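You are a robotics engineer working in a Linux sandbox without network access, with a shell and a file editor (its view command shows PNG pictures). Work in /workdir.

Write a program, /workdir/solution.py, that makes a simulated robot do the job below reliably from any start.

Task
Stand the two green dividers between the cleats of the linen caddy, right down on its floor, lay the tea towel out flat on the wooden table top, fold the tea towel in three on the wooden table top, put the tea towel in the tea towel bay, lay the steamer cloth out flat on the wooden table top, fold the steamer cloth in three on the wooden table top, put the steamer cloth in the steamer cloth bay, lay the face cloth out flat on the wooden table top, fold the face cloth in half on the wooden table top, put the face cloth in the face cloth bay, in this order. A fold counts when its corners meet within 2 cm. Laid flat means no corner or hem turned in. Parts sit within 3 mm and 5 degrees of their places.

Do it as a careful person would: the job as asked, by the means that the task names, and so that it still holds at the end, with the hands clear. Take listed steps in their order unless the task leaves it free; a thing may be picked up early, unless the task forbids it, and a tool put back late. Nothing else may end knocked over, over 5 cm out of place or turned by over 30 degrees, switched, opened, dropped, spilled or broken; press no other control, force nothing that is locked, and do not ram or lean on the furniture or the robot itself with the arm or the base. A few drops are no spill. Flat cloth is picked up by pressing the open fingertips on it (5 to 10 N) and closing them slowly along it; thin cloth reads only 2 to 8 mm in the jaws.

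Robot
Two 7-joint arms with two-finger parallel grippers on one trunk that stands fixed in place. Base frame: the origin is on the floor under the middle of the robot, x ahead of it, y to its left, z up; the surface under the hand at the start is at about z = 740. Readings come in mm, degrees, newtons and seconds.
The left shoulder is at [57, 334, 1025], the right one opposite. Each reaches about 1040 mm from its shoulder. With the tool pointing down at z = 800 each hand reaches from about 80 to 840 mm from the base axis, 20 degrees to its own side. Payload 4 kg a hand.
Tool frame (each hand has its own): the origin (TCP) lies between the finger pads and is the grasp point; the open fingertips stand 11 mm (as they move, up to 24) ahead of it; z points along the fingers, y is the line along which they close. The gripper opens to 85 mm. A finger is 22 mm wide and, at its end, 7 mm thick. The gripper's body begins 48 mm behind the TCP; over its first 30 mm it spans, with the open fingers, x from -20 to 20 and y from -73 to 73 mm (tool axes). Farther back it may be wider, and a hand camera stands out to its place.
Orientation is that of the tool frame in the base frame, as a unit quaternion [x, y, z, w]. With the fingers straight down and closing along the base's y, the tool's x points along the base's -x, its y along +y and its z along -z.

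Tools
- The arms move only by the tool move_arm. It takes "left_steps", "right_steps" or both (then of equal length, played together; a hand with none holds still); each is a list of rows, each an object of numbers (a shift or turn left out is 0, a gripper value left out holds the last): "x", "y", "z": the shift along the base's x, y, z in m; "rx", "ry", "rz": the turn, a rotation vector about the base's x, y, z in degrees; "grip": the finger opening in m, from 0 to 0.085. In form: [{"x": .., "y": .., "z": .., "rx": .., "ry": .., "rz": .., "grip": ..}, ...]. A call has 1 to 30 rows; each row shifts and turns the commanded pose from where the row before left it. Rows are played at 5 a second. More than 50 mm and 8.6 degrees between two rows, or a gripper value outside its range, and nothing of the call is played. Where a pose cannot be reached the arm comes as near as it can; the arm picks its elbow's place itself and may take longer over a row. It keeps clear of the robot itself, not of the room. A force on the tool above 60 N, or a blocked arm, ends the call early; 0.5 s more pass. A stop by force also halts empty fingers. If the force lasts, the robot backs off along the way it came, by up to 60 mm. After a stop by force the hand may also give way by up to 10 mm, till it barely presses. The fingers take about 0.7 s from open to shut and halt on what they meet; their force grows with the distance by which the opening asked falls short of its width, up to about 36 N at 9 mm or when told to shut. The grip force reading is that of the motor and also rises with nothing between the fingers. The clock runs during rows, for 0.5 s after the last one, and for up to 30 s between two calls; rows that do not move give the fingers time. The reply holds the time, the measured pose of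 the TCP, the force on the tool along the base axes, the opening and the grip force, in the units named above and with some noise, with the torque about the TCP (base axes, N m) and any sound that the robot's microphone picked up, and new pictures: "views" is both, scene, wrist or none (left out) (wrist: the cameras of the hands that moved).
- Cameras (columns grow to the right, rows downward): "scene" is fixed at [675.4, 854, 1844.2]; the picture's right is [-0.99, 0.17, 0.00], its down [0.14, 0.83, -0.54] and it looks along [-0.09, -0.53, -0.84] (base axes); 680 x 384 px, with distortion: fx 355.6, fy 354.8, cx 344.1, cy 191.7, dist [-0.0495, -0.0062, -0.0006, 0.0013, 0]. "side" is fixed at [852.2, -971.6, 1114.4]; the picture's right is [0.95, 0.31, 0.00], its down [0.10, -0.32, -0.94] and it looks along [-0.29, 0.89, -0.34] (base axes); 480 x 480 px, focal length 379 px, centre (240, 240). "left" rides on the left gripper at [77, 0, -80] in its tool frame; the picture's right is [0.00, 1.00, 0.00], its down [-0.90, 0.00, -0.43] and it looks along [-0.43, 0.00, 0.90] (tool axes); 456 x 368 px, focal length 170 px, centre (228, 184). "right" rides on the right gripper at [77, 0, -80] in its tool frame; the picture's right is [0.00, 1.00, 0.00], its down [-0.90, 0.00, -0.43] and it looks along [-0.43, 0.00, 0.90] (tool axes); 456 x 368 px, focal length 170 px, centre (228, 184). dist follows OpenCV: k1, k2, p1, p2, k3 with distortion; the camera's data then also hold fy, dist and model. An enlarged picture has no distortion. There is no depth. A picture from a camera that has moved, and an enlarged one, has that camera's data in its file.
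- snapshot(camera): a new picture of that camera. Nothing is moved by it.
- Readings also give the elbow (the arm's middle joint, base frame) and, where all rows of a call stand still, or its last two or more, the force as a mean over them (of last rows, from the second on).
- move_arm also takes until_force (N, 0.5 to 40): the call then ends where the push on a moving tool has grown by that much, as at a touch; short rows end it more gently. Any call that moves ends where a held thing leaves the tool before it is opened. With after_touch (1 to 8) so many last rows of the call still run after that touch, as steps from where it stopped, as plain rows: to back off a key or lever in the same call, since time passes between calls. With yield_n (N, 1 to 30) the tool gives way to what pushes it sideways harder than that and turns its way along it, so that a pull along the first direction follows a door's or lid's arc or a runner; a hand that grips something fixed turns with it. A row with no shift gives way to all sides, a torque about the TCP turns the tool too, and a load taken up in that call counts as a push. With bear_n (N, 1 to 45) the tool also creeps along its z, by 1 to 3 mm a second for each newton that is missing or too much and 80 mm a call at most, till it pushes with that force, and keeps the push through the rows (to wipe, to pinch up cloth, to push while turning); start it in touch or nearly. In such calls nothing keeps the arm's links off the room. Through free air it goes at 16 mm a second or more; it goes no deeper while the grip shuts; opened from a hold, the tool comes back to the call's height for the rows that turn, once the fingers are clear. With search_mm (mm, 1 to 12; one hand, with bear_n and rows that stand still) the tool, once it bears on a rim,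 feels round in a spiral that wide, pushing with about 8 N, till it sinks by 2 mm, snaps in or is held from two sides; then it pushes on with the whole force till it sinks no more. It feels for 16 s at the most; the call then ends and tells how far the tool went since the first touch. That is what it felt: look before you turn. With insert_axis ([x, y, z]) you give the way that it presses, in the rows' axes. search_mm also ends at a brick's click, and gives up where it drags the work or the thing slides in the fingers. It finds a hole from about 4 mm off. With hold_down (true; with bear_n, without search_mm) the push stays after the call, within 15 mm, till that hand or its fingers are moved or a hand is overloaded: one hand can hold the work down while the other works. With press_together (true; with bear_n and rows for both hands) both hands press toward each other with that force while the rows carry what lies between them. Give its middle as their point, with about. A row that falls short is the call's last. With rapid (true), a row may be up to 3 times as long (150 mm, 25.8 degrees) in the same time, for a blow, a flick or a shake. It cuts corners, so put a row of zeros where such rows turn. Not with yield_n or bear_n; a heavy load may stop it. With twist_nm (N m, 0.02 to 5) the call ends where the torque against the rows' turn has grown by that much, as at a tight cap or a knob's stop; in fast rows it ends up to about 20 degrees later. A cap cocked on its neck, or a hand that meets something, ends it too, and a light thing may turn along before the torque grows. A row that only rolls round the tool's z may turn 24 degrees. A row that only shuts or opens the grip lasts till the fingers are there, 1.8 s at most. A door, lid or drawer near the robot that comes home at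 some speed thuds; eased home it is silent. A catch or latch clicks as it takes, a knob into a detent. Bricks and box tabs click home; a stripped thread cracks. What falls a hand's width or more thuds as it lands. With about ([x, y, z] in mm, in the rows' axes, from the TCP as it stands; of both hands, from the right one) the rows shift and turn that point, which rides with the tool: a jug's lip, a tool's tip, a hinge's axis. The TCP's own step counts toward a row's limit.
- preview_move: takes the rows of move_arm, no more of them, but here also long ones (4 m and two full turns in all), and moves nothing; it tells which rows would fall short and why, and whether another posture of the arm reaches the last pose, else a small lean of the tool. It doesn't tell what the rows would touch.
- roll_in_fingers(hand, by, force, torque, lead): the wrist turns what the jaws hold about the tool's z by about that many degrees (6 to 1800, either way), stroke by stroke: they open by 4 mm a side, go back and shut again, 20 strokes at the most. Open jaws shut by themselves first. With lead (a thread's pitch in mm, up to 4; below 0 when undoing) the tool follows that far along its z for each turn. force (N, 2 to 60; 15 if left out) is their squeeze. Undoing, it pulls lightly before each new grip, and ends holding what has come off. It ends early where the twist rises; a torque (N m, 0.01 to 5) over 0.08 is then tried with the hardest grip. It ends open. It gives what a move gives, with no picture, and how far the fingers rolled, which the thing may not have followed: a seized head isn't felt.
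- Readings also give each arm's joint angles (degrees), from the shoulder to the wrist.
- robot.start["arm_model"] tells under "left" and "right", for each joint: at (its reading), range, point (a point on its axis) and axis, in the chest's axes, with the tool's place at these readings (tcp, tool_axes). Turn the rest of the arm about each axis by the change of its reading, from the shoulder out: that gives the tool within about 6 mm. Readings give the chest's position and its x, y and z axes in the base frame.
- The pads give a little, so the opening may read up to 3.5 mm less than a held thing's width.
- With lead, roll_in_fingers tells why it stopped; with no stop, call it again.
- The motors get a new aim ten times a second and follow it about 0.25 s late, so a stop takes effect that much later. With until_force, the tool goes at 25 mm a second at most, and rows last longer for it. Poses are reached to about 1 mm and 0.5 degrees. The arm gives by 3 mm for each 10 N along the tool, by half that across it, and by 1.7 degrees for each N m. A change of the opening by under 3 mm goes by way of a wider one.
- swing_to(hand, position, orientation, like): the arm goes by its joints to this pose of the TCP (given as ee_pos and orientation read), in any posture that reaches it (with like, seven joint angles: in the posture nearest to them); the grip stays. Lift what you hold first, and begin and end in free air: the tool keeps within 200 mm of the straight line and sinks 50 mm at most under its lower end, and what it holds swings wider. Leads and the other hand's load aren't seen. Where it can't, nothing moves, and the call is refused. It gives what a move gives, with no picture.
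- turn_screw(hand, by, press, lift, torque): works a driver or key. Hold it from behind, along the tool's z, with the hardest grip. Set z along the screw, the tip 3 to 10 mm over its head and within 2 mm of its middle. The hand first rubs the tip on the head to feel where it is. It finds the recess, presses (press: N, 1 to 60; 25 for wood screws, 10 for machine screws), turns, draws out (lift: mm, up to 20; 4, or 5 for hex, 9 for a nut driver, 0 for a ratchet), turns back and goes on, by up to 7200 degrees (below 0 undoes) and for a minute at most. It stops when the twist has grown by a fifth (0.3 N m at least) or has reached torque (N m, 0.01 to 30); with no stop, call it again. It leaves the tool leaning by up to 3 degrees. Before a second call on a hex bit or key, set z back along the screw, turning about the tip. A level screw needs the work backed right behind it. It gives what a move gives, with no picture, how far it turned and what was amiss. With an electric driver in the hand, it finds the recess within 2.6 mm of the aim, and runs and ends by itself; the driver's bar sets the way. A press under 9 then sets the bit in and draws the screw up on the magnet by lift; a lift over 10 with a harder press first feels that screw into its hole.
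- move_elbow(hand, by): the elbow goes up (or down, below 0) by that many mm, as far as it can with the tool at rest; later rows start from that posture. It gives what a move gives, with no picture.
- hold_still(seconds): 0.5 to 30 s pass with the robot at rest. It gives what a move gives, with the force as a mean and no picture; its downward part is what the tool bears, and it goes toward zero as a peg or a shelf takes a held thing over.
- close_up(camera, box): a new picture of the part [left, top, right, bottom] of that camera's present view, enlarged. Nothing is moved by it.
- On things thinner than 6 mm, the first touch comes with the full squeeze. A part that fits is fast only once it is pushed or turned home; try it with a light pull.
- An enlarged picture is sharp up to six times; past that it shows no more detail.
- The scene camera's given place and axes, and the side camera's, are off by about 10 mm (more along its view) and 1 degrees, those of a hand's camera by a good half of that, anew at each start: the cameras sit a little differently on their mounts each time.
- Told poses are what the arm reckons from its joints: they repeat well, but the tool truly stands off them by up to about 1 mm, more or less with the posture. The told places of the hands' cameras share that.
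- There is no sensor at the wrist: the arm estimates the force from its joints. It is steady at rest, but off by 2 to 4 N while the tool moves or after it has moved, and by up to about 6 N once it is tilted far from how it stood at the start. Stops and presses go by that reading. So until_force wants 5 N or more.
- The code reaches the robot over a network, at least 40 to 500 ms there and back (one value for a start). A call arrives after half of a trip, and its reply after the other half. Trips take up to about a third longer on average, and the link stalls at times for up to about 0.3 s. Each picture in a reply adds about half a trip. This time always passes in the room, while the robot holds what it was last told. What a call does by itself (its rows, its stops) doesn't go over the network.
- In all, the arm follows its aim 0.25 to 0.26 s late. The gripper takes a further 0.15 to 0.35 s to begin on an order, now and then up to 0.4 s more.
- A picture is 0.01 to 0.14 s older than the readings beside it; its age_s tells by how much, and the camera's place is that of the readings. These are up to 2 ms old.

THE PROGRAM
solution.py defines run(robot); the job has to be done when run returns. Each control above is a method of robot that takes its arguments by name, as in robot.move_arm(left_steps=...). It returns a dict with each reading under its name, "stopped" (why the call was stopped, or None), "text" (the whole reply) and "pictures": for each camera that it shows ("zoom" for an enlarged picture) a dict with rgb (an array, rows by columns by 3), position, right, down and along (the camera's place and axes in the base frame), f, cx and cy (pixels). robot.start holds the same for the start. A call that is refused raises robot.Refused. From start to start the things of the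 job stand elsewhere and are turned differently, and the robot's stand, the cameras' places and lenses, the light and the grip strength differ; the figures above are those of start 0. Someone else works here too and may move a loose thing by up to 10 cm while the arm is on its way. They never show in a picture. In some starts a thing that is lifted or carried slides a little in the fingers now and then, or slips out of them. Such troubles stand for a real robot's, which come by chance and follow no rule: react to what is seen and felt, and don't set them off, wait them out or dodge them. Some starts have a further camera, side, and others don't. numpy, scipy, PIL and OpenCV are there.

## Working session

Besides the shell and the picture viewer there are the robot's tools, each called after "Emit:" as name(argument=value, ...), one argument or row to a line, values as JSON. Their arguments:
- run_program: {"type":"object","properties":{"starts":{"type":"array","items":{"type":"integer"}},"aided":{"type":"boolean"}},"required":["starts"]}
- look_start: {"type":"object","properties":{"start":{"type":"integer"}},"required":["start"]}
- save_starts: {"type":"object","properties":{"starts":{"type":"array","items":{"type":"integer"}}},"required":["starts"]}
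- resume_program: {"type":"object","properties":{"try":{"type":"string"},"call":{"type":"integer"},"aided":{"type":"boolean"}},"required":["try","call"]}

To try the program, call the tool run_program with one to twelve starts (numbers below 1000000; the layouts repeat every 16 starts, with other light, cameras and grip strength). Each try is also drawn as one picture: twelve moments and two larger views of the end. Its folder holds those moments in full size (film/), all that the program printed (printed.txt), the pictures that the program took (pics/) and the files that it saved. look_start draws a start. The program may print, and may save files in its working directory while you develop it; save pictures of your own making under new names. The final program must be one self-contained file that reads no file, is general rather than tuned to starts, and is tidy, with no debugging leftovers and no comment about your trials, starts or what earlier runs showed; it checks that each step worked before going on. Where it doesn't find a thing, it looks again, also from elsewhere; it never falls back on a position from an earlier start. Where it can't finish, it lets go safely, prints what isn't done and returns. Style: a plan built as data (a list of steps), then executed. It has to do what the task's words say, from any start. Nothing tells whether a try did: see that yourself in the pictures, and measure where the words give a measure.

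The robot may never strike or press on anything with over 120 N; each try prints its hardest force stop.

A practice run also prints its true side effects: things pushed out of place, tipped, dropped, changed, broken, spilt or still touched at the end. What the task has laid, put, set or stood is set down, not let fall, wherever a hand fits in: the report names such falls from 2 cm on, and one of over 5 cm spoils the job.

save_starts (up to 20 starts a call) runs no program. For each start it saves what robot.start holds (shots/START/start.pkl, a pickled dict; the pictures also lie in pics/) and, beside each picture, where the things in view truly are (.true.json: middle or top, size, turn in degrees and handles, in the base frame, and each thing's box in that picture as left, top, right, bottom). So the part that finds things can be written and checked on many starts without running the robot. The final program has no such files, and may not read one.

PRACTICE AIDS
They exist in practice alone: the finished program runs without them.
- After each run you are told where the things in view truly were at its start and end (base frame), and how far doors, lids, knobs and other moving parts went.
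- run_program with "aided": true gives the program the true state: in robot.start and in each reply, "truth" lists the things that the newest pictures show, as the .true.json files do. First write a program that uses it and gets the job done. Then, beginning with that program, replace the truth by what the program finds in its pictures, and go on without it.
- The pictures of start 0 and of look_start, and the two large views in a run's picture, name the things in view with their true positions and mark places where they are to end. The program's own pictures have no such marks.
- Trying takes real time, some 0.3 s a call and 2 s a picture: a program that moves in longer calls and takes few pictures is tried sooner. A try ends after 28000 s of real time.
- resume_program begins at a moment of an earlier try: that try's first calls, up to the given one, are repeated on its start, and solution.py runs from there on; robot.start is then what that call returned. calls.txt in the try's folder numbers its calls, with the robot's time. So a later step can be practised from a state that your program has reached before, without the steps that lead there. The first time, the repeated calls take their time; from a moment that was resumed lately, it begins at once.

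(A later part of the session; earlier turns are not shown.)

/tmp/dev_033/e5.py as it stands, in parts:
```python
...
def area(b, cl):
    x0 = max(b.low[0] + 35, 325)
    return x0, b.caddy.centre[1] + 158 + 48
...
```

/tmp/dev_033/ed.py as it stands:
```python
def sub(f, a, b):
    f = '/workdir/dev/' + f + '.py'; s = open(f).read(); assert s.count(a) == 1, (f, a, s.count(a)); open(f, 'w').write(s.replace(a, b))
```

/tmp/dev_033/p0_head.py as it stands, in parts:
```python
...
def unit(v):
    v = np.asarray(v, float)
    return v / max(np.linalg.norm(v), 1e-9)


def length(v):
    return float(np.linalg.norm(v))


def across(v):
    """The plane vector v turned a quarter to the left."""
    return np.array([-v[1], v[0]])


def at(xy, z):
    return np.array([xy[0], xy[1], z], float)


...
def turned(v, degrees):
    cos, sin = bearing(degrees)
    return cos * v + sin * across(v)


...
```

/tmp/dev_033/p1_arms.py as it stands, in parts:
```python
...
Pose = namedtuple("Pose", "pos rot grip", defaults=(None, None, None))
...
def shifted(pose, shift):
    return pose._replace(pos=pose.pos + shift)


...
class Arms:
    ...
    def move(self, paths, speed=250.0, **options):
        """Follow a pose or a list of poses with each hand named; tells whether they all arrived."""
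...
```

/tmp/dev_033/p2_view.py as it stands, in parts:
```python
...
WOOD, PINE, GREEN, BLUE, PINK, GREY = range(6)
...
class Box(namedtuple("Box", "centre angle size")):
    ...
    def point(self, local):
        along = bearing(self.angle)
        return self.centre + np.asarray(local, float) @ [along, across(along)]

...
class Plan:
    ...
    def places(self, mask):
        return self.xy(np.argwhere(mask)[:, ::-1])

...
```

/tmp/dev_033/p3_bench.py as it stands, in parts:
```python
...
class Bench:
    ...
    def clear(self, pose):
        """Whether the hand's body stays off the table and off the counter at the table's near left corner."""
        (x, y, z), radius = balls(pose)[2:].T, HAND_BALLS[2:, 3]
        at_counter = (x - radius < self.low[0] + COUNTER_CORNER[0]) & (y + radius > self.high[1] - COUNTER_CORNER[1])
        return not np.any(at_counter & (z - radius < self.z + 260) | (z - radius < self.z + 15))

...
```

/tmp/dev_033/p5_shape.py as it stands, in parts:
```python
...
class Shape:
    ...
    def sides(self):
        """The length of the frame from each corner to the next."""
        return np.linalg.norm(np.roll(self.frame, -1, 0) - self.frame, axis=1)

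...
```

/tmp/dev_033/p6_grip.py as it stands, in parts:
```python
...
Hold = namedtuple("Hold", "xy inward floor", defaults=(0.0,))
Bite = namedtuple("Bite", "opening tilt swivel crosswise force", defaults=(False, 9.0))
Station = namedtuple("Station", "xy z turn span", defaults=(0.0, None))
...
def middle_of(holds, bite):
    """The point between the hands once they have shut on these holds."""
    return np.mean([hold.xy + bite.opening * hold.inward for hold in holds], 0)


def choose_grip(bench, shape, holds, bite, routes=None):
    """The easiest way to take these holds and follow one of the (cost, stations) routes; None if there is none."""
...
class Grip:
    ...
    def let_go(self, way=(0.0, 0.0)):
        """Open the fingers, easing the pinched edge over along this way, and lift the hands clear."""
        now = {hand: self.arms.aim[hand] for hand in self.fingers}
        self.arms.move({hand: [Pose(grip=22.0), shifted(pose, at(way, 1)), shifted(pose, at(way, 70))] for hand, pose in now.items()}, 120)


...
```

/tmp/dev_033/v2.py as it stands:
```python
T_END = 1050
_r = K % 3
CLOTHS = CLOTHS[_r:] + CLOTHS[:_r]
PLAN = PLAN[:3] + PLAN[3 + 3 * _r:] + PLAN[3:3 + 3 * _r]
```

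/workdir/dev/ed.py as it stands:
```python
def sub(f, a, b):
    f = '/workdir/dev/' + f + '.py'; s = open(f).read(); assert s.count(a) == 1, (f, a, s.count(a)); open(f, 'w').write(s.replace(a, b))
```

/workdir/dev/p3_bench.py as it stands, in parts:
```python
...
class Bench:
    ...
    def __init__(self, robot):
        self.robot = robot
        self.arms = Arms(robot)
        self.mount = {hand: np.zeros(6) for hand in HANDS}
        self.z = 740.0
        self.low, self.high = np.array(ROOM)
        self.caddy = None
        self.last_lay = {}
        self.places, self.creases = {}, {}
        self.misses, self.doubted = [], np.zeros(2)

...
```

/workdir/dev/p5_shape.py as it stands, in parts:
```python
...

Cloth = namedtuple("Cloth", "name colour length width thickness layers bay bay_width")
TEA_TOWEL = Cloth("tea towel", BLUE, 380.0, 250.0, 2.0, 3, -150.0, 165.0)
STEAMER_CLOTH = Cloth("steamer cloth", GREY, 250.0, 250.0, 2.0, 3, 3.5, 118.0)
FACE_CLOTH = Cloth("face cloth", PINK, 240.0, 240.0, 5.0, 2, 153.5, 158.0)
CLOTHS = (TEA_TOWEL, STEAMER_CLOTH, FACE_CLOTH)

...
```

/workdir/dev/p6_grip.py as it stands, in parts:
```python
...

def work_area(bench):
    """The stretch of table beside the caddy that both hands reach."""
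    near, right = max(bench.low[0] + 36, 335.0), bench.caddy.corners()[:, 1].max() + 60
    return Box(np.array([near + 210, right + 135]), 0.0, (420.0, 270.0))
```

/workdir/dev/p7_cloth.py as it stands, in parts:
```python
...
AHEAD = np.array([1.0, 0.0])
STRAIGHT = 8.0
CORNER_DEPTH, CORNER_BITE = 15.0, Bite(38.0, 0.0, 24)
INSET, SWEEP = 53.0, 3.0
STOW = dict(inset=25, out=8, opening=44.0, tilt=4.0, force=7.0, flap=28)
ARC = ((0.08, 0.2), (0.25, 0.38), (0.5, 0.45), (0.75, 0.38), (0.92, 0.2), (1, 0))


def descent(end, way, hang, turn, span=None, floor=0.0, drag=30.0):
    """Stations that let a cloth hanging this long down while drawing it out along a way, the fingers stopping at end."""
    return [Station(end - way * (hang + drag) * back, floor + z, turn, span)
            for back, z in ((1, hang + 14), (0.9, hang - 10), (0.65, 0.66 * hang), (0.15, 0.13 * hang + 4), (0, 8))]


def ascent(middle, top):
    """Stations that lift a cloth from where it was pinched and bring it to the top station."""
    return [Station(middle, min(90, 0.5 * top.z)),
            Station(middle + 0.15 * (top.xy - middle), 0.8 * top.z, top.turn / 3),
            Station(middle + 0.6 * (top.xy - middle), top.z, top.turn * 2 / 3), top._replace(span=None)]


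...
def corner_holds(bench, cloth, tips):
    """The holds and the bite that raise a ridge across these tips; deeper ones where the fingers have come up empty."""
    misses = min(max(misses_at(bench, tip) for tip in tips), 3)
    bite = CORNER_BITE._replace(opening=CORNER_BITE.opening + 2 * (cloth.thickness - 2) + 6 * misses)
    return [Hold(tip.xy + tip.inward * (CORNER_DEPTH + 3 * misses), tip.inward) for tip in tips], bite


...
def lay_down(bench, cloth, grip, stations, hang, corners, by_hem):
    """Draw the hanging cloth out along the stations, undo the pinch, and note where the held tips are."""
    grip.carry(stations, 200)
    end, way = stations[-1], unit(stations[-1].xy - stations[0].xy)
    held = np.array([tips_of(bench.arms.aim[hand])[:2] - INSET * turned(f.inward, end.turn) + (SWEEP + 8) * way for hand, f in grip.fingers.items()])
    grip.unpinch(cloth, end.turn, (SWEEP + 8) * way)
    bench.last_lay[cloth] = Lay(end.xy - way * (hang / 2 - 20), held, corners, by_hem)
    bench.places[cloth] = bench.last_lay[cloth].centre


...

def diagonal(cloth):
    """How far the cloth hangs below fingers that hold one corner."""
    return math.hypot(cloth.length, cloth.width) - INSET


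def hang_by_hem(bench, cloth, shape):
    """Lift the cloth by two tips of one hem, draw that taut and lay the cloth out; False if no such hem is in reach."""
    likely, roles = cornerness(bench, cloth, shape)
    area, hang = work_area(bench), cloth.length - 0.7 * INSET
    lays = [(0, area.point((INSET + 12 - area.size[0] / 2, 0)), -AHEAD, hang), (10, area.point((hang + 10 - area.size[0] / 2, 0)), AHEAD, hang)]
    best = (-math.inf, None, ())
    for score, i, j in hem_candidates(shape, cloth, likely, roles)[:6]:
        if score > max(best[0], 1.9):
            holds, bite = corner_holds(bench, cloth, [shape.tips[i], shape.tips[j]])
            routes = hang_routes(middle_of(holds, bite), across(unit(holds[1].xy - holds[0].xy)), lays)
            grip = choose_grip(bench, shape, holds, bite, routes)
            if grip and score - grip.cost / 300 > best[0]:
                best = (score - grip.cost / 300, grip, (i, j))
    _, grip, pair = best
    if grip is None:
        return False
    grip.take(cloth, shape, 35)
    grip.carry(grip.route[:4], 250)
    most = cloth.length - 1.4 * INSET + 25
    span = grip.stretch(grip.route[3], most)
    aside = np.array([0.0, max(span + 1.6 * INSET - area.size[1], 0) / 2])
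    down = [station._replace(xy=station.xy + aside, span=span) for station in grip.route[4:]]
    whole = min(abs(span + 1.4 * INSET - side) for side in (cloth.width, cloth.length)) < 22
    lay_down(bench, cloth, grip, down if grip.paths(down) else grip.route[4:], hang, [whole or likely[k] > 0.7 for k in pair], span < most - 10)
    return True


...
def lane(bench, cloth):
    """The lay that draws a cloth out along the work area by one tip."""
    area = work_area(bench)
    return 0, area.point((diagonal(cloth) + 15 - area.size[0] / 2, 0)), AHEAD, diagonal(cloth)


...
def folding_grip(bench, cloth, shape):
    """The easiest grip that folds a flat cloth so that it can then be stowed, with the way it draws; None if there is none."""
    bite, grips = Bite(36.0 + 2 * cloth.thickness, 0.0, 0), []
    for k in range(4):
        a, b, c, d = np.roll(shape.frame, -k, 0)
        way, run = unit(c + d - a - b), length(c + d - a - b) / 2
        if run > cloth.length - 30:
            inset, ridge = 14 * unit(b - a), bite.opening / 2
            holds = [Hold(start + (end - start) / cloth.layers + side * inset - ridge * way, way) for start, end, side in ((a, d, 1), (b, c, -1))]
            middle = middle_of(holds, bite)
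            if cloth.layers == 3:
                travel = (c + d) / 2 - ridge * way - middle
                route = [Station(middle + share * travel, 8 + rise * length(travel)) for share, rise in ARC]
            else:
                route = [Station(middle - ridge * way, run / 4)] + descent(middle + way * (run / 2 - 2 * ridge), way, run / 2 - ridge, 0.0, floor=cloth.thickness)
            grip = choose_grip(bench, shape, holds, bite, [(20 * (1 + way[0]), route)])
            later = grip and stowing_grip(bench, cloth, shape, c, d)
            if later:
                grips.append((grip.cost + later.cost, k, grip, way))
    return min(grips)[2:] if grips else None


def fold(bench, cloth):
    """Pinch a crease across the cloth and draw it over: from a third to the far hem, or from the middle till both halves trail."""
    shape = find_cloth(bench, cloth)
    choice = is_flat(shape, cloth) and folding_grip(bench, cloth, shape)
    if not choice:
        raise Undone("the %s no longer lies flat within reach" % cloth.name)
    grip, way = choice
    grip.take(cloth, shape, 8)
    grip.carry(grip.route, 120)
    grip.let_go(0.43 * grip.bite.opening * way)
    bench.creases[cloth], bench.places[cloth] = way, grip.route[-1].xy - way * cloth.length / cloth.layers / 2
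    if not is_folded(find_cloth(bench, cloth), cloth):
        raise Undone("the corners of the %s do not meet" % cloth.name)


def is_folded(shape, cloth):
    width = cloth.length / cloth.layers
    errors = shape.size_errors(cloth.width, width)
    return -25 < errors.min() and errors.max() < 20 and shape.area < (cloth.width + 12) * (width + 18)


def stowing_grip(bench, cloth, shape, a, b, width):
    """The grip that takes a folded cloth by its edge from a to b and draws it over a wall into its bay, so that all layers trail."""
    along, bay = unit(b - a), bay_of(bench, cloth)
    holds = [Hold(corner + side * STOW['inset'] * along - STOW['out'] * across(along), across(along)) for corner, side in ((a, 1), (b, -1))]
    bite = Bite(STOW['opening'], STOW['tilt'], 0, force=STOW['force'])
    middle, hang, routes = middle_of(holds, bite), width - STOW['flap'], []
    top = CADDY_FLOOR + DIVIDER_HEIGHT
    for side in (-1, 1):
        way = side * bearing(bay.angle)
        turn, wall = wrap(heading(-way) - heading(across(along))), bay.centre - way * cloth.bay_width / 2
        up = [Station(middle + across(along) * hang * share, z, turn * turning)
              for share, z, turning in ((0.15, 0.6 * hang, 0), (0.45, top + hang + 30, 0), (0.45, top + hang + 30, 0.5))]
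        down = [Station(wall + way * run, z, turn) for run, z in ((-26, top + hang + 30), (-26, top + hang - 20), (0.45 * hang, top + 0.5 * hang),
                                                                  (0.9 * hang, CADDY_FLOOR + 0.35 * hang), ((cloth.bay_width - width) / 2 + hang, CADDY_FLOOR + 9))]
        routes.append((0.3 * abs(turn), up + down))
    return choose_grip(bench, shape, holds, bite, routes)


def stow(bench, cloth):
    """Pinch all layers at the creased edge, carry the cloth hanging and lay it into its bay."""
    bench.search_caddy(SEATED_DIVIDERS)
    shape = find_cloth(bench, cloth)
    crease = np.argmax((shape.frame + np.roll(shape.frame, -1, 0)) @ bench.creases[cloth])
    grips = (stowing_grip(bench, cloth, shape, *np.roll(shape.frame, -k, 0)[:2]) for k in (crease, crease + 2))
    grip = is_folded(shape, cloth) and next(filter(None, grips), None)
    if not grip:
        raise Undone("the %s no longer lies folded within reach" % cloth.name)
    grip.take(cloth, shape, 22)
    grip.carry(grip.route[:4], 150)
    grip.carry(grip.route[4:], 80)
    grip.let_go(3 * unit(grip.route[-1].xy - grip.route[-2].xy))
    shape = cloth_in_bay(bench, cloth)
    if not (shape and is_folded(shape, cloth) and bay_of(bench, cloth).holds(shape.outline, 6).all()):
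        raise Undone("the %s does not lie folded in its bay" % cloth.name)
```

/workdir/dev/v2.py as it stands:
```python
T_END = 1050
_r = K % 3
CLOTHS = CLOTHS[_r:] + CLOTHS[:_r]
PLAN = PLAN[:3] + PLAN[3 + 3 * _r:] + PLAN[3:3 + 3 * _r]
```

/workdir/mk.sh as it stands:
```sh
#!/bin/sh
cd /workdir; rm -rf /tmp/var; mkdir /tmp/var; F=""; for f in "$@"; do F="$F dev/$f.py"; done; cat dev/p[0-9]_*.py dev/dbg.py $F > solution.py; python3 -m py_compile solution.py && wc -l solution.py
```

```bash
cd /workdir; cat > /tmp/e.py <<'EOF'
exec(open('/workdir/dev/ed.py').read())
sub('p5_shape', '''Cloth = namedtuple("Cloth", "name colour length width thickness layers bay bay_width")
TEA_TOWEL = Cloth("tea towel", BLUE, 380.0, 250.0, 2.0, 3, -150.0, 165.0)
STEAMER_CLOTH = Cloth("steamer cloth", GREY, 250.0, 250.0, 2.0, 3, 3.5, 118.0)
FACE_CLOTH = Cloth("face cloth", PINK, 240.0, 240.0, 5.0, 2, 153.5, 158.0)
''', '''# bite: the opening that raises a ridge in a corner; crease: how far from its hem the fold is pinched;
# overshoot: how far past the other hem that crease is carried, as the cloth gives way meanwhile.
Cloth = namedtuple("Cloth", "name colour length width thickness layers bay bay_width bite crease overshoot")
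TEA_TOWEL = Cloth("tea towel", BLUE, 380.0, 250.0, 2.0, 3, -150.0, 165.0, 38.0, 0.333, 0.0)
STEAMER_CLOTH = Cloth("steamer cloth", GREY, 250.0, 250.0, 2.0, 3, 3.5, 118.0, 38.0, 0.321, 10.0)
FACE_CLOTH = Cloth("face cloth", PINK, 240.0, 240.0, 5.0, 2, 153.5, 158.0, 58.0, 0.483, 0.0)
''')
sub('p7_cloth', '''CORNER_DEPTH, CORNER_BITE = 15.0, Bite(38.0, 0.0, 24)
INSET, SWEEP = 53.0, 3.0
STOW = dict(inset=25, out=8, opening=44.0, tilt=4.0, force=7.0, flap=28)
''', '''CORNER_DEPTH, SWEEP = 15.0, 3.0
''')
sub('p7_cloth', '''    bite = CORNER_BITE._replace(opening=CORNER_BITE.opening + 2 * (cloth.thickness - 2) + 6 * misses)
    return [Hold(tip.xy + tip.inward * (CORNER_DEPTH + 3 * misses), tip.inward) for tip in tips], bite
''', '''    holds = [Hold(tip.xy + tip.inward * (CORNER_DEPTH + 3 * misses), tip.inward) for tip in tips]
    return holds, Bite(cloth.bite + 6 * misses, 0.0, 24)


def inset(cloth):
    """How far from its corner a cloth is held."""
    return CORNER_DEPTH + cloth.bite


def diagonal(cloth):
    """How far the cloth hangs below fingers that hold one corner."""
    return math.hypot(cloth.length, cloth.width) - inset(cloth)
''')
sub('p7_cloth', '''def diagonal(cloth):
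    """How far the cloth hangs below fingers that hold one corner."""
    return math.hypot(cloth.length, cloth.width) - INSET


''', '')
sub('p7_cloth', '- INSET * turned(f.inward', '- inset(cloth) * turned(f.inward')
sub('p7_cloth', '''    area, hang = work_area(bench), cloth.length - 0.7 * INSET
    lays = [(0, area.point((INSET + 12 - area.size[0] / 2, 0)), -AHEAD, hang), (10, area.point((hang + 10 - area.size[0] / 2, 0)), AHEAD, hang)]
''', '''    area, margin = work_area(bench), 0.7 * inset(cloth)
    hang, near = cloth.length - margin, area.point((-0.15 * area.size[0] - 0.35 * cloth.length, 0))
    lays = [(0, near + (margin + 14) * AHEAD, -AHEAD, hang), (10, near + hang * AHEAD, AHEAD, hang)]
''')
sub('p7_cloth', 'cloth.length - 1.4 * INSET + 25', 'cloth.length - 2 * margin + 25')
sub('p7_cloth', 'max(span + 1.6 * INSET - area.size[1], 0)', 'max(span + 2 * margin + 10 - area.size[1], 0)')
sub('p7_cloth', 'abs(span + 1.4 * INSET - side)', 'abs(span + 2 * margin - side)')
sub('p7_cloth', '''    area = work_area(bench)
    return 0, area.point((diagonal(cloth) + 15 - area.size[0] / 2, 0)), AHEAD, diagonal(cloth)
''', '''    return 0, work_area(bench).point((diagonal(cloth) / 2 + 6, 0)), AHEAD, diagonal(cloth)
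''')
sub('p7_cloth', '''            inset, ridge = 14 * unit(b - a), bite.opening / 2
            holds = [Hold(start + (end - start) / cloth.layers + side * inset - ridge * way, way) for start, end, side in ((a, d, 1), (b, c, -1))]
            middle = middle_of(holds, bite)
            if cloth.layers == 3:
                travel = (c + d) / 2 - ridge * way - middle
                route = [Station(middle + share * travel, 8 + rise * length(travel)) for share, rise in ARC]
            else:
                route = [Station(middle - ridge * way, run / 4)] + descent(middle + way * (run / 2 - 2 * ridge), way, run / 2 - ridge, 0.0, floor=cloth.thickness)
            grip = choose_grip(bench, shape, holds, bite, [(20 * (1 + way[0]), route)])
            later = grip and stowing_grip(bench, cloth, shape, c, d)
''', '''            aside, ridge, width = 14 * unit(b - a), bite.opening / 2, run / cloth.layers + 6
            holds = [Hold(start + (end - start) * cloth.crease + side * aside - ridge * way, way) for start, end, side in ((a, d, 1), (b, c, -1))]
            middle = middle_of(holds, bite)
            if cloth.layers == 3:
                travel = (c + d) / 2 + (cloth.overshoot - ridge) * way - middle
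                route = [Station(middle + share * travel, 8 + rise * length(travel)) for share, rise in ARC]
                edge = d - width * way, c - width * way
            else:
                end = middle + way * (run / 2 - 2 * ridge)
                route = [Station(middle - ridge * way, run / 4)] + descent(end, way, run / 2 - ridge, 0.0, cloth.thickness)
                edge = c - ridge * way, d - ridge * way
            grip = choose_grip(bench, shape, holds, bite, [(0, route)])
            later = grip and stowing_grip(bench, cloth, shape, *edge, width)
''')
sub('p7_cloth', '''def descent(end, way, hang, turn, span=None, floor=0.0, drag=30.0):''', '''def descent(end, way, hang, turn, floor=0.0, drag=30.0):''')
sub('p7_cloth', '''floor + z, turn, span)''', '''floor + z, turn)''')
sub('p7_cloth', '''top._replace(span=None)]''', '''top]''')
sub('p7_cloth', '''    bench.creases[cloth], bench.places[cloth] = way, grip.route[-1].xy - way * cloth.length / cloth.layers / 2
''', '''    bench.leading_edges[cloth] = -way if cloth.layers == 3 else way
    bench.places[cloth] = grip.route[-1].xy - way * cloth.length / cloth.layers / 2
''')
sub('p3_bench', 'self.places, self.creases', 'self.places, self.leading_edges')
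sub('p7_cloth', '''    holds = [Hold(corner + side * STOW['inset'] * along - STOW['out'] * across(along), across(along)) for corner, side in ((a, 1), (b, -1))]
    bite = Bite(STOW['opening'], STOW['tilt'], 0, force=STOW['force'])
    middle, hang, routes = middle_of(holds, bite), width - STOW['flap'], []
''', '''    holds = [Hold(corner + side * 25 * along - 8 * across(along), across(along)) for corner, side in ((a, 1), (b, -1))]
    bite = Bite(44.0, 4.0, 0, force=7.0)
    middle, hang, routes = middle_of(holds, bite), width - 28, []
''')
sub('p7_cloth', '''    """Pinch all layers at the creased edge, carry the cloth hanging and lay it into its bay."""''', '''    """Pinch all layers at the edge where the top one would else fall open, carry the cloth hanging and lay it into its bay."""''')
sub('p7_cloth', '''    crease = np.argmax((shape.frame + np.roll(shape.frame, -1, 0)) @ bench.creases[cloth])
    grips = (stowing_grip(bench, cloth, shape, *np.roll(shape.frame, -k, 0)[:2]) for k in (crease, crease + 2))
    grip = is_folded(shape, cloth) and next(filter(None, grips), None)
''', '''    edge = np.argmax((shape.frame + np.roll(shape.frame, -1, 0)) @ bench.leading_edges[cloth])
    grip = is_folded(shape, cloth) and stowing_grip(bench, cloth, shape, *np.roll(shape.frame, -edge, 0)[:2], shape.sides.min())
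''')
sub('p7_cloth', '''    grip.let_go(3 * unit(grip.route[-1].xy - grip.route[-2].xy))
''', '''    grip.smooth_down(16 * unit(grip.route[-1].xy - grip.route[-2].xy))
''')
sub('p6_grip', '''

def work_area(bench):''', '''
    def smooth_down(self, way):
        """Open the fingers a little, ease the pinched edge over along this way, press it flat and lift the hands clear."""
        now = {hand: self.arms.aim[hand] for hand in self.fingers}
        self.arms.move({hand: [Pose(grip=12.0), Pose(), Pose(), shifted(pose, at(way, 3))] for hand, pose in now.items()}, 60)
        self.arms.move({hand: [Pose()] * 8 for hand in now}, bear_n=6)
        self.arms.move({hand: shifted(pose, at(way, 70)) for hand, pose in now.items()}, 120)


def work_area(bench):''')
EOF
python3 /tmp/e.py; grep -n "INSET\|STOW\|creases\|CORNER_BITE" dev/p[0-9]_*.py; sed -i 's/T_END = 1050/T_END = 1300/' dev/v2.py; ./mk.sh r2 v2; cat dev/mock.py | head -50
```

```text
1680 solution.py
class Mock:
    Refused = Exception
    def __init__(s, k):
        s.start = pickle.load(open('/workdir/shots/%d/start.pkl' % k, 'rb'))
        s.start['truth'] = json.load(open('/workdir/shots/%d/pics/000_scene.true.json' % k))['things']
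        s.st = {k: v for k, v in s.start.items()}; s.st['stopped'] = None; s.st['text'] = ''; s.mingap = 1e9; s.minslack = 1e9; s.arms = None
    def swing_to(s, hand, position, orientation, like):
        s.st[hand + '_ee_pos'] = position; s.st[hand + '_orientation'] = orientation; return dict(s.st)
    def move_arm(s, **kw):
        n = max(len(kw.get(h + '_steps', [])) for h in HANDS); assert 0 < n <= 30
        for i in range(n):
            P = {}
            for h in HANDS:
                p = np.array(s.st[h + '_ee_pos']); R = Rotation.from_quat(s.st[h + '_orientation'])
                if h + '_steps' in kw:
                    r = kw[h + '_steps'][i]; d = V(r['x'], r['y'], r['z']) * 1000; w = V(r['rx'], r['ry'], r['rz'])
                    assert length(d) <= 50 and length(w) <= 8.6 or kw.get('rapid')
                    p = p + d; R = Rotation.from_rotvec(w, degrees=True) * R
                    if 'grip' in r: s.st[h + '_opening'] = max(2, r['grip'] * 1000)
                    s.st[h + '_force'] = [0, 0, 7]
                s.st[h + '_ee_pos'] = np.round(p, 1).tolist(); s.st[h + '_orientation'] = R.as_quat().tolist(); P[h] = Pose(p, R)
                if s.arms: s.minslack = min(s.minslack, s.arms.slack(h, P[h]))
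            s.mingap = min(s.mingap, s.arms.gap(P) if s.arms else 1e9)
        s.st['clock'] += n / 5 + 0.7
        return dict(s.st)
    def snapshot(s, camera): return dict(s.st, pictures={camera: s.start['pictures'][camera]})
    def close_up(s, camera, box): return dict(s.st, pictures={'zoom': s.start['pictures'][camera]})
def mock_bench(k):
    m = Mock(k); robot = Spy(m); b = Bench(robot)
    T = np.array(robot.truth['wooden table top'][0]['top'])[:2]
    b.low, b.high = T - (345, 595), T + (342, 595); b.caddy = Box(T + (-66.5, -410), 0., CADDY_SIZE)
    for h in HANDS: b.arms.swing(h, b.rest(h))
    m.arms = b.arms
    return m, robot, b
```

```bash
cd /workdir; sed -i 's/T_END = 1300/T_END = 1150/' dev/v2.py; ./mk.sh r2 v2; python3 -m pyflakes solution.py 2>/dev/null | head; cp -r dev /tmp/dev_038
```

```text
1680 solution.py
```

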